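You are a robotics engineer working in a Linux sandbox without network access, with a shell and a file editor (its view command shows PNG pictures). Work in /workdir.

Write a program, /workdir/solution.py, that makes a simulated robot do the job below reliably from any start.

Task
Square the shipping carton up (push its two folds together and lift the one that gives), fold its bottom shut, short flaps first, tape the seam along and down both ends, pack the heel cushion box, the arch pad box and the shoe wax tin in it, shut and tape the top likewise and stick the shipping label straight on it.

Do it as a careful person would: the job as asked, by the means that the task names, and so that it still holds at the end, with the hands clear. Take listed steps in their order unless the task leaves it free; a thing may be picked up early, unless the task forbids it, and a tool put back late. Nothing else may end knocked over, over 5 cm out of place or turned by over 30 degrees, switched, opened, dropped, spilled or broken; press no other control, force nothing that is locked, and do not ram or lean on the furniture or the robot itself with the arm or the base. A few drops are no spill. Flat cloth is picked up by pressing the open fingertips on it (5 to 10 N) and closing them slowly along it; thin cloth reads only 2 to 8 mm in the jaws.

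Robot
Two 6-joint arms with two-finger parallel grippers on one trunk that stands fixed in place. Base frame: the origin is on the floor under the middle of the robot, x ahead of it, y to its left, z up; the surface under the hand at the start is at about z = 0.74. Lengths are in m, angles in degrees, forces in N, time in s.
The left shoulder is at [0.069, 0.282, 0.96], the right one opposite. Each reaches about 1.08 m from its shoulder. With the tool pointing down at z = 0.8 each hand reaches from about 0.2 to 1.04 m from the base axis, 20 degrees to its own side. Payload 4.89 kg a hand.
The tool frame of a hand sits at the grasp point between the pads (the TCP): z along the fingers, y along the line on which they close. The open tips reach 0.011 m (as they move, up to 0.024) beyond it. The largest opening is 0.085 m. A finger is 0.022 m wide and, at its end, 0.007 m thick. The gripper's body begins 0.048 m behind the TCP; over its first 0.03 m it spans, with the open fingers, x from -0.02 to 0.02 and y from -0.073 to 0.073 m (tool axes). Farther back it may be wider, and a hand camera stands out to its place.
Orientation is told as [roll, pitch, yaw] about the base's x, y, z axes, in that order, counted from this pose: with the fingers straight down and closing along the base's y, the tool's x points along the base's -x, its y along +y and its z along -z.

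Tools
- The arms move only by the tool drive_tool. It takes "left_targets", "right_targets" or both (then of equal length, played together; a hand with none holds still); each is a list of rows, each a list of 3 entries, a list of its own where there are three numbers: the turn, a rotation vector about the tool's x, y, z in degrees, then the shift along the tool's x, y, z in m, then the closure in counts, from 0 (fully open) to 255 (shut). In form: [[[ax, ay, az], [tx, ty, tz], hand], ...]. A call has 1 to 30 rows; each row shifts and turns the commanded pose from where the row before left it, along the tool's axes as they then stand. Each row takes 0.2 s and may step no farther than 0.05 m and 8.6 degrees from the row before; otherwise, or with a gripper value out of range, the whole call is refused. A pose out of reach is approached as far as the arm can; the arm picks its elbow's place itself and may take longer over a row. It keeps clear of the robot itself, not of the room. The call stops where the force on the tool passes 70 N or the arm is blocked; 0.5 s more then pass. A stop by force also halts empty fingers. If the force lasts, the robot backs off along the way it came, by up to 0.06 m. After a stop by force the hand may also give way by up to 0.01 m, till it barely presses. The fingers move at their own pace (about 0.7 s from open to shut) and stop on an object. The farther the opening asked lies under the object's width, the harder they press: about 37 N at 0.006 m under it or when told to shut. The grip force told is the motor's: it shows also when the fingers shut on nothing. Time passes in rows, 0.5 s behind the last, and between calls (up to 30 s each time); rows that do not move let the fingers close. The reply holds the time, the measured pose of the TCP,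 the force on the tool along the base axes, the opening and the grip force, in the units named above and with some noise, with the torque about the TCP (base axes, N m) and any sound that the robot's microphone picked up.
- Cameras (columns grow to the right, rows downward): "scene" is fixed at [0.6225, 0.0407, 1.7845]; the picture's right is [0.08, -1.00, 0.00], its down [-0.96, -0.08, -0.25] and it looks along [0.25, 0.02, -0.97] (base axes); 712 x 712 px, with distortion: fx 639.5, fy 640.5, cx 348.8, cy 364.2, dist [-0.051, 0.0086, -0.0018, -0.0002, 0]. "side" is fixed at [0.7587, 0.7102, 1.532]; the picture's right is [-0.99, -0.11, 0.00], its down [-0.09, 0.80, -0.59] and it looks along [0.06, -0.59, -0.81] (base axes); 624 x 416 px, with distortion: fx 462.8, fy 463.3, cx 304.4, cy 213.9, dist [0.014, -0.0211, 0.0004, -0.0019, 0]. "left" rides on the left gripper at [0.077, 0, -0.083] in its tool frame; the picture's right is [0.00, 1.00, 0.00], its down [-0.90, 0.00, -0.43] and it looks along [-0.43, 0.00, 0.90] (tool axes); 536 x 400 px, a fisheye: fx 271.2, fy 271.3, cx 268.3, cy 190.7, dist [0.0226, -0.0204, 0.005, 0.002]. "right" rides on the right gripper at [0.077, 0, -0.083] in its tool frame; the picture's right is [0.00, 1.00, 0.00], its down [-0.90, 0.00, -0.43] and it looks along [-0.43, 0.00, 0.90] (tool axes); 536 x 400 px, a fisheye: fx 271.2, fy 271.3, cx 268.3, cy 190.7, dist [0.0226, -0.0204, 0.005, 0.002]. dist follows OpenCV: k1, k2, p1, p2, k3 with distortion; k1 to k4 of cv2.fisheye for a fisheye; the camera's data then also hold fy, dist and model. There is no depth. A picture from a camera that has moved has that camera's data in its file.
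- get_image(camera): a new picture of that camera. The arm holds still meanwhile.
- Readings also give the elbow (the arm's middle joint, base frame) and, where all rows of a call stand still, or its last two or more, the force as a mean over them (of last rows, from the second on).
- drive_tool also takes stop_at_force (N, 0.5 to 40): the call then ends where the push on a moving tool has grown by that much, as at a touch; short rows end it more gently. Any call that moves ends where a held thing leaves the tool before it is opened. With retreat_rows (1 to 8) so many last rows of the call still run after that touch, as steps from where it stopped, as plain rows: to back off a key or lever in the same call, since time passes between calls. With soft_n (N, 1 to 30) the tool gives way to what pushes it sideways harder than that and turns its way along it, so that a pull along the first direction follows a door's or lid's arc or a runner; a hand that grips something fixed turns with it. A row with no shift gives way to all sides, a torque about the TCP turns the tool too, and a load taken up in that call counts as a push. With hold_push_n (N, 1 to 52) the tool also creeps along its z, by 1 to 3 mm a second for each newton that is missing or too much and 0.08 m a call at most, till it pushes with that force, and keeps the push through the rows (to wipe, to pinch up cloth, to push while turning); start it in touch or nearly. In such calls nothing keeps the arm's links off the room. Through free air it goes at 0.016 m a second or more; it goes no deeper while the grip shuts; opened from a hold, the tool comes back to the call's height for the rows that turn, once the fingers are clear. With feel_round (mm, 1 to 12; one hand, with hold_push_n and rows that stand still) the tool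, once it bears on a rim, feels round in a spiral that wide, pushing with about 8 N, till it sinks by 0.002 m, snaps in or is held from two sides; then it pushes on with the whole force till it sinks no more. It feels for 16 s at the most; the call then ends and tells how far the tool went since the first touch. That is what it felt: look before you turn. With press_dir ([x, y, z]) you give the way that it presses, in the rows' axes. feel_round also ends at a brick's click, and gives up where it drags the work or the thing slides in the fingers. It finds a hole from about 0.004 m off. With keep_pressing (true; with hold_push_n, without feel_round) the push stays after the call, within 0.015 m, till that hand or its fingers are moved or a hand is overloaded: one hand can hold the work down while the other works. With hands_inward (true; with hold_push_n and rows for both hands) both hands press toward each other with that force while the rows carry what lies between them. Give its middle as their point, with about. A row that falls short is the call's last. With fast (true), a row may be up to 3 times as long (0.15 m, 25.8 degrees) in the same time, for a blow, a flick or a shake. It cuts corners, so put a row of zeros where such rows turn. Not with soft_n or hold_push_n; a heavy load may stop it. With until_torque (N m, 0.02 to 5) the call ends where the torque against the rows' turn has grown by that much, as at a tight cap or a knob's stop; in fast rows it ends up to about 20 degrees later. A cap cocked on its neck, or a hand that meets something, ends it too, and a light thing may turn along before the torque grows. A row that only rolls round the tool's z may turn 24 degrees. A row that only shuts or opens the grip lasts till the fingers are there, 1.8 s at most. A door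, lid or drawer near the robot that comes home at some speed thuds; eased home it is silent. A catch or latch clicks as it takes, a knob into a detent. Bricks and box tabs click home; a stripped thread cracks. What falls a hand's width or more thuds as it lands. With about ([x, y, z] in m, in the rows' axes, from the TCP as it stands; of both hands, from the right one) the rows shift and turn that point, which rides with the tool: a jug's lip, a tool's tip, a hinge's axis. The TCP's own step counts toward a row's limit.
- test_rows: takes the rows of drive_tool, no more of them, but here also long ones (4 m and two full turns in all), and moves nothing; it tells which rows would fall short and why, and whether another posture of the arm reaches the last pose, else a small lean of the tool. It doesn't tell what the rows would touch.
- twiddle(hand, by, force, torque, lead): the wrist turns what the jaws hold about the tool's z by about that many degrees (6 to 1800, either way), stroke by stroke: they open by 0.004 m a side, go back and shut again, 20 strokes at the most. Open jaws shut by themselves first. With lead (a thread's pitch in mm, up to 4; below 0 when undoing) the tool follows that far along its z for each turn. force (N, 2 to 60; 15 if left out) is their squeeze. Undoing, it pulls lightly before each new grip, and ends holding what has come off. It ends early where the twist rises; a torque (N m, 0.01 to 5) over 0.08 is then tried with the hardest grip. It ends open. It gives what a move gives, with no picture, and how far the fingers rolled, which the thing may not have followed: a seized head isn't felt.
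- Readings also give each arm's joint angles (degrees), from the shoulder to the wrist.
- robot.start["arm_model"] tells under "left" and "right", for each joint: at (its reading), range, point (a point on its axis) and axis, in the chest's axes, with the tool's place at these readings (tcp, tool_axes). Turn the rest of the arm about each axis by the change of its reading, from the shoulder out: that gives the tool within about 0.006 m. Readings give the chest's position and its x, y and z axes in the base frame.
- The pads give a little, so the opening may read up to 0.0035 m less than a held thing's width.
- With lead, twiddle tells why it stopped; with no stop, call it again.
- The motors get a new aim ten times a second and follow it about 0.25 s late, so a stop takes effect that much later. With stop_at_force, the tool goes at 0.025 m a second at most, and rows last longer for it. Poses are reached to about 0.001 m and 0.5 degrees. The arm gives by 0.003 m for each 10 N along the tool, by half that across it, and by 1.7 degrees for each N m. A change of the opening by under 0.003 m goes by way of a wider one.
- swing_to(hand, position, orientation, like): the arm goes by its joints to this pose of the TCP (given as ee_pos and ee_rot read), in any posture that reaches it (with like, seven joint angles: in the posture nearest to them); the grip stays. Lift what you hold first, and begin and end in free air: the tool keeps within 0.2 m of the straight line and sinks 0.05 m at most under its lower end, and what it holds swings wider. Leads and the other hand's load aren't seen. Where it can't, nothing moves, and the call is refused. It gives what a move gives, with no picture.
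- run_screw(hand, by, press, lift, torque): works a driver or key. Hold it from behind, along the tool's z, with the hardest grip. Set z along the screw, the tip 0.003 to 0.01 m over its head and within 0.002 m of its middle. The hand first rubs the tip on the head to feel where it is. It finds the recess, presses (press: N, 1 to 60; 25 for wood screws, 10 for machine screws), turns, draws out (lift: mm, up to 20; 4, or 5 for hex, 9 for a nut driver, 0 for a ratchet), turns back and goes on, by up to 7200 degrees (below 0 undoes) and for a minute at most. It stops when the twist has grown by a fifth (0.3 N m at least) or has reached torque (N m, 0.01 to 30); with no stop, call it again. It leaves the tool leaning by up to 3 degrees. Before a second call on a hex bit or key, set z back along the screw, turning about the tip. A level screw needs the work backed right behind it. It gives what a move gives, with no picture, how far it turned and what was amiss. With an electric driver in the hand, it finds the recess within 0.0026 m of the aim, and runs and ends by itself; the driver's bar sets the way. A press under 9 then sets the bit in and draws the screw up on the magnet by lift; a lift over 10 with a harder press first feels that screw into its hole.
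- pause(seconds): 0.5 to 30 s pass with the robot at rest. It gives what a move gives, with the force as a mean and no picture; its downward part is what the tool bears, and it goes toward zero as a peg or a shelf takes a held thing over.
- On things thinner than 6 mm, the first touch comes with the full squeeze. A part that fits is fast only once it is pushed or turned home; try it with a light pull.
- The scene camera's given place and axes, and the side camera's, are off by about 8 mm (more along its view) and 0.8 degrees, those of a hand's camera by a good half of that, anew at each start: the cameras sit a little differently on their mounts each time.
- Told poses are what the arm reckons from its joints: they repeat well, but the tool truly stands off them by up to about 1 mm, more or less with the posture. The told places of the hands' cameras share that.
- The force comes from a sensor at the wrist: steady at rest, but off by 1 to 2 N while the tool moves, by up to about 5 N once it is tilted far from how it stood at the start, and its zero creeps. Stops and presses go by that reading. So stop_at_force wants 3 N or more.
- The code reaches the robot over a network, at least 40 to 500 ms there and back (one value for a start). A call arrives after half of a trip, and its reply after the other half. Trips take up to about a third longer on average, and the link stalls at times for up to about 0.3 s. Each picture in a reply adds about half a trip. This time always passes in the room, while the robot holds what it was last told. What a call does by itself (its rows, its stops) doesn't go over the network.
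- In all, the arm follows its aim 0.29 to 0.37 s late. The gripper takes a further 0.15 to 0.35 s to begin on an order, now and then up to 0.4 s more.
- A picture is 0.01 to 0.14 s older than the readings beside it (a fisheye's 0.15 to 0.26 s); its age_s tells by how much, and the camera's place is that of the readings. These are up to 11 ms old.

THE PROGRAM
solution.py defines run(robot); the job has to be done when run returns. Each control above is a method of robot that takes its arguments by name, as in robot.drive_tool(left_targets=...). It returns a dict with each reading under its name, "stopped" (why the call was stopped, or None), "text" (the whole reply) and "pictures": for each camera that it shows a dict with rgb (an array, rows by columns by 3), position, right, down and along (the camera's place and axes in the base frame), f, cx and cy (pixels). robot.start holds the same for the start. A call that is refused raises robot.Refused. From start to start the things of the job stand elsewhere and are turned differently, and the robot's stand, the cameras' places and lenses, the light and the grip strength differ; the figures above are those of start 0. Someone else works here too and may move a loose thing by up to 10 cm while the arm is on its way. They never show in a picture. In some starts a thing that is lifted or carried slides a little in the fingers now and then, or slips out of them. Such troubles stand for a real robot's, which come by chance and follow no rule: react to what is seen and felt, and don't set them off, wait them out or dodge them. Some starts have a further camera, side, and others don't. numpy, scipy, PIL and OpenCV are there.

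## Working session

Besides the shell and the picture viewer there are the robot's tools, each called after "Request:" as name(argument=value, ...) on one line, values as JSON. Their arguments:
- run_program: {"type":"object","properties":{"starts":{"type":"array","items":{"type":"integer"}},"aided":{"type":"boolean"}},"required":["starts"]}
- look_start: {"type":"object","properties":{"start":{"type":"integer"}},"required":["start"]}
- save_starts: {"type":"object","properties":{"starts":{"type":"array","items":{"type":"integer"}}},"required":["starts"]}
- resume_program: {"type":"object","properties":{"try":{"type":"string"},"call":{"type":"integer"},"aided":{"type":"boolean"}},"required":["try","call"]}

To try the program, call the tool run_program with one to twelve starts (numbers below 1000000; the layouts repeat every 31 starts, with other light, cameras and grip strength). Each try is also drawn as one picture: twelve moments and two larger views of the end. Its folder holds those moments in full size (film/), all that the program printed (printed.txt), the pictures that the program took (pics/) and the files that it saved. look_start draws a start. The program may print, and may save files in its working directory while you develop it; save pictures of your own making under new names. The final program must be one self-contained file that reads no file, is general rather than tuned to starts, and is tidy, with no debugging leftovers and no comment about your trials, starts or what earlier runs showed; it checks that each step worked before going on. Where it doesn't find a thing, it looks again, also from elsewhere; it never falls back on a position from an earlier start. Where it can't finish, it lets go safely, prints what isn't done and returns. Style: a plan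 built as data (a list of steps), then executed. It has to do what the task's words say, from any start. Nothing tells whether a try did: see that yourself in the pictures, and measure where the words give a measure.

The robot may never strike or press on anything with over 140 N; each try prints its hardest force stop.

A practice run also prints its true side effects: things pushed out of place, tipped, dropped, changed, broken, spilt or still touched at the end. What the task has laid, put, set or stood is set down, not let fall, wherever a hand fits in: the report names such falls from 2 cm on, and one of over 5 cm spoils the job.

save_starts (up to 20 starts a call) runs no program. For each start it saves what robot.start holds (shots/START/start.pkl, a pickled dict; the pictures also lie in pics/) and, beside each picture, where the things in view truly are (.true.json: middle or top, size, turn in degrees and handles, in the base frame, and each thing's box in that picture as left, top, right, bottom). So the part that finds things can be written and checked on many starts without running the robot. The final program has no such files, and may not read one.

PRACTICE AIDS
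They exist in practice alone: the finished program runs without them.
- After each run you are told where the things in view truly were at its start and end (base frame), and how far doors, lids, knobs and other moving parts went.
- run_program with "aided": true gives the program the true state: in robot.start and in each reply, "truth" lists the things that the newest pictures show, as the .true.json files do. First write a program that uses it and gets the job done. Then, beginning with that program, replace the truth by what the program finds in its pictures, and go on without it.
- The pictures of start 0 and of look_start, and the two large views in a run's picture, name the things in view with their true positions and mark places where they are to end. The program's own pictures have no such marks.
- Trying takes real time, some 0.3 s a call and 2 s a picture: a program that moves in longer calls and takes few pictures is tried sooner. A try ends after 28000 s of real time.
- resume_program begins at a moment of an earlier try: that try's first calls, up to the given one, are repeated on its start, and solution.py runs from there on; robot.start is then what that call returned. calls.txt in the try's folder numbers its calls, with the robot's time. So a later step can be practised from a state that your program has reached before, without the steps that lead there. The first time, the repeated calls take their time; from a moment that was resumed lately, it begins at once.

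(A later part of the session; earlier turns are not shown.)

```bash
cd /workdir && sed -n 420,700p dev/job.py
```

```text
            return {'right': self.held['right'].carrying(roller_pose(*(way_point + offset)).placed(origin, Q))}

        def roll(way, step):
            rig.move(*(roller(way_point) for way_point in way), step=step, turn=6, dwell=2)

        def lean_on_end(force):
            offset[0] += np.clip(((rig.force('right') - idle_force) @ Q[:, 0] - force) * 0.4, -2.5, 2.5)

        self.keep_in_place()
        self.take_gun()
        self.bench.approach(carton, hold(0.11, OPEN))
        origin, Q = carton.top()
        rig.move(hold(0.06, OPEN), hold(0.004, 0.065), hold(-0.009, 0.065), step=0.014)
        carton.flaps[:] = FLAPS_SHUT
        self.bench.map_room()

        rig.travel(roller(TAPE_START - X * 25))
        self.check_hold('right')
        roll([TAPE_START - X * 12], 0.012)
        idle_force, idle_torque, reach, push = rig.force('right'), rig.torque('right'), -4.0, 0.0
        while push < 4.9:
            reach += min(4.0, (5.9 - push) * 1.2)
            require(reach < 24, 'the roller does not meet the carton')
            roll([TAPE_START + X * reach], 0.006)
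            push = (rig.torque('right') - idle_torque) @ Q[:, 1] / 0.175
        offset[0] = reach - push * 1.2
        roll(TAPE_UP, 0.008)
        require(rig.heard('rip'), 'the tape did not take hold')
        offset[1] = np.clip(((rig.force('right') - idle_force)[2] - 10) * 0.35, -4, 4)
        roll(TAPE_FIRST_HALF, 0.012)

        rest = [roller(way_point) for way_point in TAPE_FIRST_HALF[-1:] + TAPE_SECOND_HALF + (TAPE_END,)]
        spot = rig.choose(product((0, -0.03, 0.03), (15, 25, 35)),
                          lambda spot: [{**steady(0, *spot), **station} for station in rest], ['carton'])
        rig.move({'left': rig.aim['left'].back(0.04).opened(OPEN) + Q[:, 0] * 0.02})
        rig.travel(steady(0.03, *spot), margin=0.015)
        free_force = rig.force('left')
        rig.move(steady(-0.005, *spot), step=0.012, dwell=2)
        rig.bear_down('left', 20, free_force)

        roll(TAPE_SECOND_HALF, 0.012)
        offset[:2] = offset[0] + offset[1], 0
        roll(TAPE_ROUND_EDGE, 0.005)
        lean_on_end(5.5)
        roll([TAPE_END], 0.008)
        for steepness in (40, 48, 52, 55, 58, 61):
            lean_on_end(5.5 if steepness < 50 else 7)
            roll([TAPE_END + Z * steepness], 0.008)
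            if rig.heard('snap'):
                break
        rig.move(roller(TAPE_END + vec(30, 0, steepness)), steady(0.05, *spot), step=0.015)

    def check_tape(self):
        """Looks for flaps that stay shut, and for the strip along the seam and on both end walls."""
        bench, carton, views = self.bench, self.carton, []
        azimuths = {'left': (140, 120, 160), 'right': (300, 285, 270)}
        spots = [(vec(along, 0, 0), Z) for along in np.linspace(-0.1, 0.1, 7)]
        spots += [(vec(end * HALF_LENGTH, 0, -depth), X * end) for end in (-1, 1) for depth in (0.012, 0.025)]

        def is_taped(spot, normal):
            origin, Q = carton.top()
            points = origin + (spot + np.outer((-0.055, -0.008, 0.008, 0.055), Y)) @ Q.T
            contrasts = [view.tape_contrast(points, Q @ normal) for view in views]
            return max((c for c in contrasts if c is not None), default=1) > 0.12

        for turn in range(3):
            self.rig.travel(bench.viewpoints(carton.top()[0], HANDS, turn, azimuths, 0.26, 0.2))
            views = bench.shoot('scene', *HANDS) + views
            if not bench.locate(carton, views[:3]):
                views = bench.find(carton)
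            bench.map_room()
            require(carton.flaps[1] > 80, 'the flaps do not stay shut')
            spots = [spot for spot in spots if not is_taped(*spot)]
            if not spots:
                carton.bottom_shut = True
                return
        raise Failure('the tape does not cover the seam')

    # ---- packing

    def pack(self, name, along, across, inset, camera, lean):
        """Sets an article on the carton's floor, at a place given from its middle; it goes in clear of the wall."""
        rig, bench, carton, article = self.rig, self.bench, self.carton, self.bench.goods[name]
        width, grasp = article.size[1], Pose(Z * 0.028, leaning(-Y * lean, Y * camera), 0.0)
        turns = range(0, 360, 15) if isinstance(article, Tin) else (90, 270)
        corners = all_corners(article.shape(article.place[3]))

        def stowed(inset=0.0, up=0.0):
            return (grasp + vec(along, across + inset, 2 * BOARD + up)).placed(carton.foot(), carton.top()[1])

        if bench.is_packed(article):
            bench.things.remove(article)
            return bench.map_room()
        self.keep_in_place()
        grasps = sorted((grasp.placed(Z * article.place[3], yawed(turn)) for turn in turns),
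                        key=lambda option: np.linalg.norm(turn_between(article.axes() @ option.R, stowed().R)))
        self.take('left', article, grasps, width, np.c_[corners, np.full(len(corners), 0.002)])
        bench.approach(carton, {'left': stowed(inset, 0.215)})
        self.check_hold('left')
        way = stowed(inset, 0.21), stowed(inset, 0.05), stowed(inset, 0.05), stowed(0, 0.048)
        rig.move(*({'left': self.held['left'].carrying(pose)} for pose in way), step=0.025, dwell=1)
        self.set_down('left', stowed().opened(width + 0.012))
        rig.move({'left': rig.aim['left'] + Z * 0.05}, {'left': stowed(inset / 2, 0.22).opened(width + 0.012)}, step=0.035)

    # ---- labelling

    def label_poses(self):
        """The left hand looks on while the right one holds the label over the carton."""
        watch = self.bench.viewpoints(self.carton.top()[0], ['left'], 0, {'left': (60, 80, 40)}, 0.24, 0.17)
        return {**watch, 'right': laying_pose(60, 0.16, 30).placed(*self.carton.top())}

    def peel_label(self):
        """Pinches the label's free end and peels it off the feeder."""
        rig, bench, feeder = self.rig, self.bench, self.bench.feeder

        def peel(ahead, up, o=0.0, pitch=20):
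            point = vec(LABEL_PINCH - LABEL_LENGTH / 2 + ahead, 0, FEEDER_HEIGHT + 0.0005 + up)
            return {'right': pinch_pose(point, X, pitch, o).placed(feeder.foot(), feeder.axes())}

        if feeder not in bench.settled:
            self.keep_in_place()
            bench.approach(feeder, peel(-0.045, 0.002, 0.03, 27), margin=0.015)
            rig.move(peel(0, 0.002, 0.03), step=0.015)
            rig.move(peel(0, 0.006), dwell=4, may_stop=True)
            rig.move(*(peel(*way) for way in LABEL_PEEL), step=0.012)
            rig.load['right'] = balls_along((0, 0, 0.07), (0, 0, 0.1), 0.05)
            bench.settled.append(feeder)
        rig.travel(self.label_poses())
        if refine(feeder, feeder.place, bench.shoot('scene'), bench.others(feeder)).share > 0.7:
            rig.load['right'] = None
            bench.settled.remove(feeder)
            raise Failure('the label is still on the feeder')

    def lay_label(self):
        """Lays the label along one top flap, from its far edge on, and presses it down."""
        rig, carton = self.rig, self.carton

        def press(along, height, lean):
            return {'left': touch_pose(LABEL_EDGE + vec(along, 0, height), Z, leaning(lean, -X), 0.05).placed(*carton.top())}

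        def dabs(*spots):
            return [press(along, height, lean) for along in spots for height in (0.01, -0.004, -0.004, 0.01)]

        if rig.load['right'] is None:
            return
        self.bench.approach(carton, self.label_poses())
        rig.load['right'] = None
        rig.move(*({'right': laying_pose(*way).placed(*carton.top())} for way in LABEL_ARC), step=0.009)
        lean = rig.choose([vec(along, across, 0) for across in (-8, 0, 8, 16) for along in (-8, 0)],
                          lambda lean: [{**press(along, 0.03, lean), 'right': rig.aim['right']} for along in (0.023, 0.06)],
                          ['carton'], 0.012)
        rig.travel(press(0.023, 0.03, lean), margin=0.015)
        rig.move(*dabs(0.023, 0.06)[:-1], step=0.012)
        loose = rig.aim['right'].opened(0.008) + Z * 0.001
        rig.move({'right': loose}, dwell=3, may_stop=True)
        rig.move({'right': loose.back(0.04)}, {'right': loose.back(0.08) + Z * 0.03}, step=0.008)
        rig.move(press(0.06, 0.01, lean), *dabs(0.095, 0.122), press(0.122, 0.06, lean), step=0.012)

    def check_label(self):
        bench, carton = self.bench, self.carton
        views = bench.find(carton)
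        origin, Q = carton.top()
        label = Label('label', *(origin + Q[:, 1] * LABEL_EDGE[1])[:2], carton.place[2] + 90, origin[2] - TABLE + 0.001)
        require(bench.locate(label, views), 'the label is not on the carton')
        require(abs(wrap(label.place[2] - carton.place[2], 90)) < 5, 'the label is not straight')

    # ---- ending, and mending what went wrong

    def withdraw(self):
        self.rig.travel(PARKED)

    def free_hands(self):
        """Takes the hands off whatever they touch, notes what they have lost and puts back what they hold."""
        rig, bench, retreats = self.rig, self.bench, {}
        rig.pause()
        for hand, held in self.held.items():
            if held and not self.is_holding(hand):
                pose, place = self.homes[held.thing]
                held.thing.elsewhere = [held.thing.place]
                held.thing.place = np.r_[place[:2] + (rig.aim[hand].p - pose.p)[:2], place[2:]]
                self.held[hand] = rig.load[hand] = None
                bench.things.append(held.thing)
                bench.missing.append(held.thing)
            if rig.room_gap(rig.body(hand), ['back']) < 0.02:
                aim = rig.aim[hand] if rig.load[hand] is not None else rig.aim[hand].opened(max(rig.aim[hand].o, 0.01))
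                retreats[hand] = max(aim.back(0.04) + Z * 0.02, aim + Z * 0.05, key=lambda pose: min(slack(joints(hand, pose)), 0))
        if retreats:
            rig.move(retreats, step=0.015, may_stop=True)
        for hand in HANDS:
            if self.held[hand]:
                self.put_back(hand)

    def recover(self):
        """After a step has failed, frees the hands and looks anew, from other sides."""
        bench = self.bench
        bench.side += 1
        self.free_hands()
        if bench.surveyed:
            for thing in dict.fromkeys(bench.missing + [self.carton]):
                bench.find(thing)
                bench.missing = [other for other in bench.missing if other is not thing]

    def let_go(self):
        """Sets down, right where it is, whatever could not be put back."""
        rig = self.rig
        for hand in HANDS:
            if rig.load[hand] is not None:
                rig.move({hand: rig.aim[hand] + Z * (TABLE - rig.aim[hand].p[2])}, stop_at_force=4)
                rig.load[hand] = None
                rig.grip(**{hand: OPEN})
                rig.move({hand: rig.aim[hand] + Z * 0.1}, may_stop=True)


# A step that fails is tried again, after going back by so many steps.
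Step = namedtuple('Step', 'title action arguments back tries', defaults=((), 0, 6))

PLAN = [
    Step('find the things on the bench', Job.survey),
    Step('make room at the folds of the carton', Job.make_room),
    Step('push the folds together and lift one', Job.open_up, back=1),
    Step('set the carton square', Job.set_square),
    Step('stand it bottom up', Job.carry, (BOTTOM_UP, 0)),
    Step('turn its bottom seam to the gun', Job.carry, (BOTTOM_UP, WORK_YAW)),
    Step('fold the short bottom flaps', Job.fold_short_flaps, (125,)),
    Step('fold the long bottom flaps', Job.fold_long_flaps),
    Step('tape the bottom', Job.tape),
    Step('put the gun back', Job.return_gun),
    Step('check the bottom tape', Job.check_tape, back=2, tries=3),
    Step('lay the carton on its side', Job.carry, (TURNED, 0)),
    Step('stand it top up', Job.carry, (TOP_UP, 0)),
    Step('turn its top seam to the gun', Job.carry, (TOP_UP, WORK_YAW)),
    Step('pack the heel cushion box', Job.pack, ('heel cushion box', 0.036, -0.033, 0.009, 1, 3)),
    Step('pack the arch pad box', Job.pack, ('arch pad box', -0.036, -0.022, 0, 1, 4)),
    Step('pack the shoe wax tin', Job.pack, ('shoe wax tin', 0.036, 0.057, -0.012, -1, 12)),
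    Step('fold the short top flaps', Job.fold_short_flaps, (120,)),
    Step('fold the long top flaps', Job.fold_long_flaps),
    Step('tape the top', Job.tape),
    Step('put the gun back', Job.return_gun),
    Step('check the top tape', Job.check_tape, back=2, tries=3),
    Step('peel the label off the feeder', Job.peel_label),
    Step('stick the label on', Job.lay_label),
    Step('check the label', Job.check_label, tries=2),
    Step('take the hands away', Job.withdraw),
]


def run(robot):
    job, troubles = Job(robot), (Failure, ValueError, robot.Refused)
    number, failures, upset = 0, Counter(), False
    while number < len(PLAN):
        step = PLAN[number]
        try:
            if upset:
                job.recover()
                upset = False
            step.action(job, *step.arguments)
            number += 1
        except troubles as trouble:
            print('Trouble while trying to %s: %s.' % (step.title, trouble))
            failures[number] += 1
            if failures[number] >= step.tries:
                break
            number, upset = number - step.back * (not upset), True
    else:
        print('The carton is packed, taped and labelled.')
        return
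    for action in (job.free_hands, job.let_go, job.withdraw):
        with suppress(*troubles):
            action()
    print('Not done: %s.' % '; '.join(step.title for step in PLAN[number:]))
```

```bash
cd /workdir && cat dev/sight.py
```

```text
# ------------------------------------------------------------------ shapes

BOARD, LENGTH, WIDTH, FLAP = 0.0035, 0.22, 0.18, 0.09
SHORT_HINGE, LONG_HINGE = 0.047, 0.051
HALF_LENGTH, HALF_WIDTH, HALF_HEIGHT = LENGTH / 2 + BOARD, WIDTH / 2 + BOARD, LONG_HINGE + BOARD / 2
LYING, BOTTOM_UP, TURNED, TOP_UP = 0, 90, 180, 270
FLAPS_OPEN, SHORT_FOLDED, LONG_FOLDED, FLAPS_SHUT = FLAP_STATES = (0, 0), (72, 0), (85, 50), (90, 90)
LABEL_LENGTH, LABEL_WIDTH, FEEDER_HEIGHT = 0.138, 0.092, 0.075
ORDER_BOARD = vec(0.15, 0.22, 0.009)
ROLL, HANDLE, GUN_HEIGHT = vec(-0.1063, 0.0623, 0), vec(-0.2324, 0.0346, 0), 0.029
SQUARE = np.array([[[-1, -1, z], [1, -1, z], [1, 1, z], [-1, 1, z]] for z in (-1, 1)]) / 2
ROUND = np.array([[[cosd(a), sind(a), z] for a in range(0, 360, 12)] for z in (-1, 1)]) / 2

Part = namedtuple('Part', 'corners colour outlined', defaults=(None, True))


def block(centre, size, R=EYE, form=SQUARE):
    return centre + (form * size) @ R.T


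def placed(parts, origin, R):
    return [part._replace(corners=origin + part.corners @ R.T) for part in parts]


def all_corners(parts):
    return np.vstack([part.corners.reshape(-1, 3) for part in parts])


def carton_parts(shear, bottom, top):
    """Walls and flaps round the carton's middle: x toward its top, y along it, z from front to back."""
    slant = vec(0, -cosd(shear), sind(shear))
    parts = []
    for sign in (-1, 1):
        for is_long, along, out, middle in ((0, slant, np.cross(slant, X), Y * LENGTH / 2), (1, Y, Z, slant * WIDTH / 2)):
            length, hinge = (LENGTH, LONG_HINGE) if is_long else (WIDTH, SHORT_HINGE)
            out, middle = sign * out, sign * (middle + out * BOARD / 2)
            parts.append(Part(block(middle, (2 * hinge, length + 0.002, BOARD), np.column_stack([X, along, out])), 'card'))
            for end, angles in ((-X, bottom), (X, top)):
                c, s = cosd(angles[is_long]), sind(angles[is_long])
                axes = np.column_stack([end * c - out * s, along, out * c + end * s])
                centre = middle + end * hinge + axes[:, 0] * FLAP / 2
                parts.append(Part(block(centre, (FLAP, length - 0.005, BOARD), axes), 'card'))
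    return parts


class Thing:
    """Something on the bench: place is x, y, yaw and whatever else its shape depends on."""
    spread, grain, least_share = (0.05, 0.05, 30), 0.008, 0.6
    turns = np.arange(-90, 90, 12)

    def __init__(self, name, *place):
        self.name, self.place = name, np.array(place or (0, 0, 0), float)
        self.elsewhere = []

    def foot(self):
        return vec(self.place[0], self.place[1], TABLE)

    def middle(self):
        return all_corners(self.parts()).mean(0)

    def axes(self):
        return yawed(self.place[2])

    def parts(self, place=None):
        place = self.place if place is None else place
        return placed(self.shape(*place[3:]), vec(place[0], place[1], TABLE), yawed(place[2]))

    def is_near(self, place, distance, angle):
        return np.linalg.norm(self.place[:2] - place[:2]) < distance and abs(wrap(self.place[2] - place[2])) < angle

    def other_shapes(self):
        """Its place with each other shape that it might have."""
        return []

    def shape_in_hand(self):
        return self.shape(*self.place[3:])


class Carton(Thing):
    """Its place goes on with the angle between its walls, those of its upper flaps, and how far it is tipped."""
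    grain, least_share, turns = 0.012, 0.5, np.arange(-48, 49, 8)
    opened, bottom_shut = False, False

    shear = property(lambda self: self.place[3])
    flaps = property(lambda self: self.place[4:6])
    tipped = property(lambda self: self.place[6])

    @property
    def spread(self):
        return (0.05, 0.05, 30, 3 if self.bottom_shut else 15 * self.opened) + (15 * self.is_standing(),) * 2

    def is_standing(self):
        return self.tipped in (BOTTOM_UP, TOP_UP)

    def shape(self, shear, short, long, tipped):
        bottom = (short, long) if tipped == BOTTOM_UP else (90 * self.bottom_shut,) * 2
        top = (short, long) if tipped == TOP_UP else (0, 0)
        return placed(carton_parts(shear, bottom, top), Z * self.height(shear, tipped), rot(Y, tipped))

    @staticmethod
    def height(shear, tipped):
        """How high the middle of its walls is over the bench."""
        return {BOTTOM_UP: LONG_HINGE + FLAP, TOP_UP: HALF_HEIGHT}.get(tipped, BOARD + WIDTH / 2 * sind(shear))

    def middle(self):
        return self.foot() + Z * self.height(self.shear, self.tipped)

    def front(self):
        """The middle of the wall on which it lies."""
        return self.foot() + self.axes()[:, 1] * WIDTH / 2 * cosd(self.shear)

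    def sheared(self, shear):
        """Its place with the walls at another angle."""
        foot = self.front() - self.axes()[:, 1] * WIDTH / 2 * cosd(shear)
        return np.r_[foot[:2], self.place[2], shear, self.place[4:]]

    def top(self):
        """Origin and axes of its upper face as it stands: x along the seam, y across it."""
        return self.middle() + Z * HALF_HEIGHT, yawed(self.place[2] + 90)

    def other_shapes(self):
        if self.is_standing():
            return [np.r_[self.place[:4], flaps, self.tipped] for flaps in FLAP_STATES if np.abs(self.flaps - flaps).max() > 15]
        return [self.sheared(shear) for shear in range(5, 100, 15) if self.opened and not self.bottom_shut]


class Article(Thing):
    """A box of the order; its place goes on with the height at which it stands."""
    least_share, play, most_turn, righting = 0.45, (0.02, 0.003, 0.01, 15), 25, 0

    def __init__(self, name, size, colour):
        super().__init__(name, 0, 0, 0, ORDER_BOARD[2])
        self.size, self.colour = np.array(size), 'printed ' + colour

    def shape(self, lift):
        return [Part(block(Z * (lift + self.size[2] / 2), self.size), self.colour)]


class Tin(Article):
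    spread, turns = (0.05, 0.05), np.zeros(1)

    def shape(self, lift):
        return [Part(block(Z * (lift + self.size[2] / 2), self.size, form=ROUND), self.colour),
                Part(block(Z * (lift + self.size[2]), (0.046, 0.046, 0.0004), form=ROUND), 'white')]


class OrderBoard(Thing):
    def shape(self):
        return [Part(block(Z * ORDER_BOARD[2] / 2, ORDER_BOARD), 'card')]


class Gun(Thing):
    """The tape gun on its side, placed by its roller: x toward its nose, y toward its blade."""
    turns, play, most_turn, righting = np.arange(-180, 180, 9), (0.01, 0.001, 0.001, 20), 8, 30

    def shape(self):
        return placed([Part(block(ROLL + 0.0266 * Z, (0.0726, 0.0726, 0.0004), form=ROUND), 'red'),
                       Part(block(HANDLE, (0.126, 0.0197, 0.0234)), 'red'),
                       Part(block(ROLL, (0.104, 0.104, 0.051), form=ROUND), None, False),
                       Part(block(vec(-0.02, 0.01, 0), (0.064, 0.044, 0.058)), None, False)], Z * GUN_HEIGHT, EYE)

    def shape_in_hand(self):
        return self.shape()[:1]


class Label(Thing):
    """The shipping label; its place goes on with the height at which it lies."""
    turns = np.arange(-60, 61, 10)

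    def shape(self, height):
        return [Part(block(Z * height, (LABEL_LENGTH, LABEL_WIDTH, 0.0004)), 'white')]


class Feeder(Label):
    """The label feeder, placed by the label that it holds out."""

    def shape(self, height):
        body = block(vec(0.014, 0, height / 2 - 0.0005), (0.118, 0.12, height - 0.001))
        return super().shape(height) + [Part(body, None, False)]


class Held(Thing):
    """A thing in a hand; its place is how far it has slid along the tool's axes and turned between the pads."""

    def __init__(self, thing, grasp, balls):
        super().__init__(thing.name, 0, 0, 0, 0)
        self.thing, self.pose, self.balls = thing, grasp, moved_balls(balls, *grasp.inverse())
        self.gripped, self.spread = placed(thing.shape_in_hand(), *grasp.inverse()), thing.play

    def load(self):
        """The room that it takes up, as balls in the tool frame."""
        return moved_balls(self.balls, self.place[:3], rot(Y, self.place[3]))

    def parts(self, place=None):
        place = self.place if place is None else place
        return placed(placed(self.gripped, place[:3], rot(Y, place[3])), self.pose.p, self.pose.R)

    def other_shapes(self):
        return [vec(0, 0, 0, turn) for turn in (-25, 25, -50, 50)]

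    def carrying(self, pose):
        """The hand's pose that brings the thing to where this pose would, had it not slid."""
        R = pose.R @ rot(Y, -np.clip(self.place[3], -self.thing.righting, self.thing.righting))
        return Pose(pose.p - R @ (self.place[:3] * (1, 0, 1)), R, pose.o)


# ------------------------------------------------------------------ vision

COLOURS = {'card': (1, 0.5, 0, -0.12, 0.3), 'red': (1, -0.4, 0, 0.05, 0.55), 'yellow': (-0.3, 1, 0, 0.47, 0.77),
           'blue': (-0.3, -1, 0, -0.15, 0.25), 'white': (0, -1, 1, -0.2, 0.3)}
MAT_TONE = vec(-0.3, 0.25, 0)
EDGE_BLEED = defaultdict(lambda: 0.55, {'printed red': -1.3})
CAMERA_SLACK = {'scene': (0.008, 0.8), 'left': (0.005, 0.5), 'right': (0.005, 0.5)}


def ramp(value, low, high):
    return np.clip((value - low) / (high - low), 0, 1)


def faces(corners):
    """Outward normals of a prism's sides, floor and lid, and a point of each."""
    low, high = corners
    edges = np.roll(low, -1, 0) - low
    lid = np.cross(edges[0], edges[1])
    normals, points = np.vstack([np.cross(edges, high[0] - low[0]), lid, lid]), np.vstack([low, low[0], high[0]])
    return normals * np.sign(((points - corners.mean((0, 1))) * normals).sum(1))[:, None], points


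def ray_depths(eye, rays, corners):
    """How far each ray goes before it meets a prism."""
    normals, points = faces(corners)
    closing = rays @ normals.T
    depth = ((points - eye) * normals).sum(1) / np.where(closing == 0, 1e-30, closing)
    enter, leave = np.where(closing < 0, depth, 0).max(1), np.where(closing < 0, np.inf, depth).min(1)
    return np.where(enter < leave, enter, np.inf)


class View:
    """A picture, its camera, and a mask of where the arms leave it free."""

    def __init__(self, name, picture, arms, fixes, mats):
        self.name, self.fixes, self.maps = name, fixes, {}
        self.told = np.array(picture['position']), np.array([picture[k] for k in ('right', 'down', 'along')])
        self.focus, self.centre = vec(picture['f'], picture.get('fy', picture['f'])), vec(picture['cx'], picture['cy'])
        self.fisheye = picture.get('model') == 'fisheye'
        self.dist = np.r_[picture.get('dist', []), np.zeros(5)]
        logs = np.log(cv2.GaussianBlur(np.asarray(picture['rgb'], np.float32), (0, 0), 0.8) + 4)
        self.tone = logs @ np.array([[1, 0, 0], [-1, 1, 1], [0, -1, 0]], np.float32)
        self.free = self.mask(arms)
        if name not in mats:
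            mats[name] = self.mat_tone()
        self.tone += (MAT_TONE - mats[name]).astype(np.float32)

    def pose(self, fix=None):
        fix = self.fixes[self.name] if fix is None else fix
        position, axes = self.told
        return position + fix[:3] @ axes, Rotation.from_rotvec(fix[3:], degrees=True).as_matrix() @ axes

    def project(self, points, fix=None):
        position, axes = self.pose(fix)
        x, y, z = np.moveaxis((points - position) @ axes.T, -1, 0)
        k = self.dist
        if self.fisheye:
            r = np.hypot(x, y) + 1e-12
            a = np.arctan2(r, z)
            b = np.minimum(a * a, 1.8)
            scale = a * (1 + b * (k[0] + b * (k[1] + b * (k[2] + b * k[3])))) / r
            flat = x * scale, y * scale
        else:
            x, y = x / np.maximum(z, 1e-3), y / np.maximum(z, 1e-3)
            b = np.minimum(x * x + y * y, 1)
            scale = 1 + b * (k[0] + b * (k[1] + b * k[4]))
            flat = x * scale + 2 * k[2] * x * y + k[3] * (b + 2 * x * x), y * scale + k[2] * (b + 2 * y * y) + 2 * k[3] * x * y
        return np.stack(flat, -1) * self.focus + self.centre

    def mask(self, arms):
        free = np.zeros(self.tone.shape[:2], np.uint8)
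        cv2.circle(free, tuple(self.centre.astype(int)), int(self.focus[0] * (1.03 if self.fisheye else 2)), 1, -1)
        free[:3], free[-3:], free[:, :3], free[:, -3:] = 0, 0, 0, 0
        eye, axes = self.pose()
        rays = arms[:, :3] - eye
        distance = np.linalg.norm(rays, axis=1)
        ahead = (rays @ axes[2] > 0.3 * distance) & (distance > arms[:, 3] + 0.015)
        rays, radius = rays[ahead] / distance[ahead, None], ((arms[:, 3] + 0.004) / distance + 0.008)[ahead]
        across = np.cross(rays, axes[0])
        rims = rays[:, None] + 2 * radius[:, None, None] * (ROUND[0, ::3, :2] @ np.stack([across, np.cross(rays, across)], 1))
        for rim in self.project(eye + rims):
            cv2.fillConvexPoly(free, rim.clip(-5000, 5000).astype(np.int32), 0)
        return free.astype(np.float32)

    def mat_tone(self):
        """The colour of the green bench mat, which serves as the white balance."""
        grid = np.stack(np.meshgrid(np.arange(0.62, 1.0, 0.01), np.arange(-0.55, 0.6, 0.01), TABLE), -1).reshape(-1, 1, 3)
        pixels = self.project(grid)
        tones = self.read(self.tone, pixels)[self.read(self.free, pixels) > 0.5]
        tones = tones[(tones[:, 1] > np.median(tones[:, 1]) - 0.25) & (tones[:, 2] > np.median(tones[:, 2]) - 0.8)]
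        return np.median(tones[tones[:, 0] < np.percentile(tones[:, 0], 40)], axis=0)

    @staticmethod
    def read(image, pixels):
        return cv2.remap(image, pixels.astype(np.float32), None, cv2.INTER_LINEAR)

    def share(self, colour):
        """For each pixel, from 0 to 1, how much it shows of a colour."""
        if colour not in self.maps and colour.startswith('printed '):
            ground = self.share(colour.split()[1])
            near = cv2.dilate(cv2.blur(ground, (3, 3)), cv2.getStructuringElement(cv2.MORPH_ELLIPSE, (25, 25)))
            both = np.maximum(ground, self.share('white') * ramp(near, 0.2, 0.6))
            self.maps[colour] = cv2.morphologyEx(both, cv2.MORPH_CLOSE, np.ones((3, 3), np.uint8))
        elif colour not in self.maps:
            *weights, low, high = COLOURS[colour]
            lit = ramp(self.tone[..., 2] + np.maximum(self.tone[..., 0], 0)
                       + np.maximum(-self.tone[..., 1], 0), -1.3, -0.9)
            self.maps[colour] = (ramp(self.tone @ np.array(weights), low, high) * lit).astype(np.float32)
        return self.maps[colour]

    def tape_contrast(self, points, normal):
        """How much more amber the inner two of four points on a face are than the outer two; None if they aren't seen."""
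        pixels = self.project(points[None])
        if unit(self.pose()[0] - points[1]) @ normal < 0.25 or self.read(self.free, pixels).min() < 0.5:
            return None
        amber = self.read(cv2.blur(self.tone[..., 1], (3, 3)), pixels)[0]
        return amber[1:3].min() - amber[::3].mean()

    def outline(self, parts, others=(), spacing=0.008):
        """Points where a shape stands out against its background, as shares between two of its corners."""
        eye, rows, first = self.pose()[0], [], 0
        for index, part in enumerate(parts):
            n = part.corners.shape[1]
            if part.outlined:
                normals, points = faces(part.corners)
                front, flat = ((eye - points) * normals).sum(1) > 0, part.corners.reshape(-1, 3)
                for i in range(n):
                    j = (i + 1) % n
                    for a, b, face in ((i, j, n), (n + i, n + j, n + 1), (j, n + j, j)):
                        count = int(np.linalg.norm(flat[a] - flat[b]) / spacing + 0.6) if front[i] != front[face] else 0
                        rows += [(first + a, first + b, (c + 0.5) / count, index) for c in range(count)]
            first += 2 * n
        marks = Marks(self, np.array(rows).reshape(-1, 4), parts)
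        colours = np.array([str(part.colour) for part in parts])
        keep = np.ones(len(rows), bool)
        for offset in (0.5, 3):
            rays = marks.points + marks.outward * (offset * marks.pixel)[:, None] - eye
            for part in parts:
                depth = ray_depths(eye, rays, part.corners)
                keep &= (depth == np.inf) | ((depth > 0.97) & (colours[marks.part] != str(part.colour)))
            for part in others:
                keep &= ray_depths(eye, rays, part.corners) > 0.97
        return Marks(self, marks.rows[keep], parts)


class Marks:
    """Outline points of a shape in one view, and where the picture shows an edge near each."""

    def __init__(self, view, rows, parts):
        self.view, self.rows, self.part = view, rows, rows[:, 3].astype(int)
        self.colours = np.array([str(part.colour) for part in parts])[self.part]
        corners = all_corners(parts)
        self.points = self.at(corners)
        rays = self.points - view.pose()[0]
        self.pixel = np.linalg.norm(rays, axis=1) / view.focus[0]
        self.along = corners[rows[:, 1].astype(int)] - self.points
        outward = np.cross(self.along, rays)
        middles = np.array([part.corners.mean((0, 1)) for part in parts])[self.part]
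        side = np.sign(((self.points - middles) * outward).sum(1))
        self.outward = outward * (side / np.linalg.norm(outward, axis=1))[:, None]

    def at(self, corners):
        a, b = corners[self.rows[:, 0].astype(int)], corners[self.rows[:, 1].astype(int)]
        return a + (b - a) * self.rows[:, 2:3]

    def read(self, pixels):
        values = np.zeros(pixels.shape[:2], np.float32)
        for colour in set(self.colours):
            values[self.colours == colour] = self.view.read(self.view.share(colour), pixels[self.colours == colour])
        return values

    def measure(self, reach):
        """Looks for the edge within reach of each point."""
        view, count = self.view, len(self.rows)
        start = view.project(self.points)
        tangent = view.project(self.points + 0.01 * self.along) - start
        tangent /= np.linalg.norm(tangent, axis=1)[:, None] + 1e-12
        self.normal = tangent[:, ::-1] * (1, -1)
        self.normal *= np.sign(((view.project(self.points + 0.001 * self.outward) - start) * self.normal).sum(1))[:, None]
        steps = np.clip(reach / self.pixel, 3, 40)[:, None] * np.linspace(-2, 2, 49)
        pixels = start[:, None] + steps[..., None] * self.normal[:, None]
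        profile = sum(self.read(pixels + shift * tangent[:, None]) for shift in (-1.5, 0, 1.5)) / 3
        sums = np.cumsum(profile, axis=1)
        middle = np.arange(12, 37)
        narrow, wide = ((2 * sums[:, middle] - sums[:, middle - w] - sums[:, middle + w] - profile[:, middle]
                         + profile[:, middle - w]) / w for w in (4, 11))
        best = np.argmax(np.minimum(narrow * 1.5, wide) * (1 - 0.3 * np.linspace(-1, 1, 25) ** 2) + 0.3 * narrow, axis=1)
        index = np.arange(count)
        near = (best + 12)[:, None] + np.arange(-9, 9)
        drop = np.maximum(profile[index[:, None], near] - profile[index[:, None], near + 1], 0) ** 1.5
        drop *= np.hanning(20)[1:-1]
        offset = ((steps[index[:, None], near] + steps[index[:, None], near + 1]) / 2 * drop).sum(1) / (drop.sum(1) + 1e-9)
        self.edge = start + (offset - [EDGE_BLEED[colour] for colour in self.colours])[:, None] * self.normal
        self.seen = view.read(view.free, pixels[:, 16:33:8]).min(1) > 0.5
        self.found = self.seen & (wide[index, best] > 0.25)
        return self

    def errors(self, corners, fix=None):
        """Distances in pixels between the shape's outline and the edges found."""
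        return ((self.view.project(self.at(corners), fix) - self.edge) * self.normal).sum(1)[self.found]


Fit = namedtuple('Fit', 'place share firmness seen')


def measured_marks(views, parts, others, reach):
    marks = [view.outline(parts, others) for view in views]
    return [m.measure(reach) for m in marks if len(m.rows)]


def refine(thing, place, views, others=(), rigid=False):
    """Fits a thing's outline to the pictures; tells how much of it agrees and how firmly that fixes the place."""
    spread = np.array(thing.spread[:3] if rigid else thing.spread, float)
    loose = np.flatnonzero(spread)
    start, offsets = np.array(place, float), np.zeros(len(loose))

    def moved(offsets):
        result = start.copy()
        result[loose] += offsets * spread[loose]
        return result

    for reach in (0.016, 0.008, 0.004):
        marks = measured_marks(views, thing.parts(moved(offsets)), others, reach)
        if sum(m.found.sum() for m in marks) < 8:
            return Fit(start, 0, 0, sum(m.seen.sum() for m in marks))

        def errors(offsets):
            corners = all_corners(thing.parts(moved(offsets)))
            return np.concatenate([m.errors(corners) for m in marks] + [offsets * reach * 400])

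        result = least_squares(errors, offsets, loss='soft_l1', f_scale=reach * 100, max_nfev=8, x_scale='jac')
        offsets = result.x.clip(-1.6, 1.6)
    place = moved(offsets)
    corners = all_corners(thing.parts(place))
    good = [np.abs(m.errors(corners)) < np.maximum(1.3, 0.0025 / m.pixel[m.found]) for m in marks]
    normals = np.vstack([m.outward[m.found][g] for m, g in zip(marks, good)])[:, :2]
    seen = sum(m.seen.sum() for m in marks)
    return Fit(place, len(normals) / seen, np.linalg.eigvalsh(normals.T @ normals)[0], seen)


def best_fit(fit, rivals, lead):
    """A fit, unless a rival agrees clearly better with the pictures."""
    return max([fit, *rivals], key=lambda one: one.share * one.seen / (one.seen + 10) + lead * (one is fit))


def search(thing, views, centre, extent, count=3):
    """The few places round a central one at which the pictures look most like the thing."""
    yaws = centre[2] + thing.turns
    xs, ys = (np.arange(c - e, c + e + 1e-6, thing.grain) for c, e in zip(centre, extent))
    shifts = np.stack(np.meshgrid(xs - centre[0], ys - centre[1], 0.0, indexing='ij'), -1).reshape(-1, 3)
    scores = np.zeros((len(yaws), len(shifts)))
    for score, yaw in zip(scores, yaws):
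        parts = thing.parts(np.r_[centre[:2], yaw, centre[3:]])
        for view in views:
            marks = view.outline(parts)
            if len(marks.rows):
                marks = Marks(view, marks.rows[::len(marks.rows) // 28 + 1], parts)
                inner, outer = (view.project((marks.points + side * thing.grain * marks.outward)[:, None] + shifts)
                                for side in (-0.8, 0.8))
                score += ((marks.read(inner) - marks.read(outer)) * view.read(view.free, outer)).mean(0)
    places = []
    for _ in range(count):
        i, j = np.unravel_index(scores.argmax(), scores.shape)
        places.append(np.r_[centre[:2] + shifts[j, :2], yaws[i], centre[3:]])
        scores[:, np.linalg.norm(shifts - shifts[j], axis=1) < 3 * thing.grain] = -1
    return places


def calibrate(sightings, fixes):
    """Finds how the cameras truly sit. A sighting is a model of the carton, some views of it and what else they show."""
    scale = np.array([np.repeat(CAMERA_SLACK[name], 3) for name in fixes])
    first = np.array([carton.place for carton, _, _ in sightings])

    def unpacked(state):
        offsets = np.pad(state[scale.size:].reshape(-1, 6) * (0.05, 0.05, 30, 5, 10, 10), ((0, 0), (0, 1)))
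        return dict(zip(fixes, state[:scale.size].reshape(-1, 6) * scale)), first + offsets

    def errors(state):
        trial, places = unpacked(state)
        corners = [all_corners(carton.parts(place)) for (carton, _, _), place in zip(sightings, places)]
        pixels = np.concatenate([m.errors(c, trial[m.view.name]) for c, some in zip(corners, marks) for m in some])
        return np.r_[pixels / (1 + (pixels / (300 * reach)) ** 2) ** 0.25, 2 * state]

    state = np.r_[(np.array(list(fixes.values())) / scale).ravel(), np.zeros(6 * len(sightings))]
    for reach in (0.02, 0.008, 0.004, 0.003):
        marks = [measured_marks(views, carton.parts(), others, reach) for carton, views, others in sightings]
        state = least_squares(errors, state, max_nfev=8, x_scale='jac').x
        trial, places = unpacked(state)
        fixes.update(trial)
        for (carton, _, _), place in zip(sightings, places):
            carton.place = place
```

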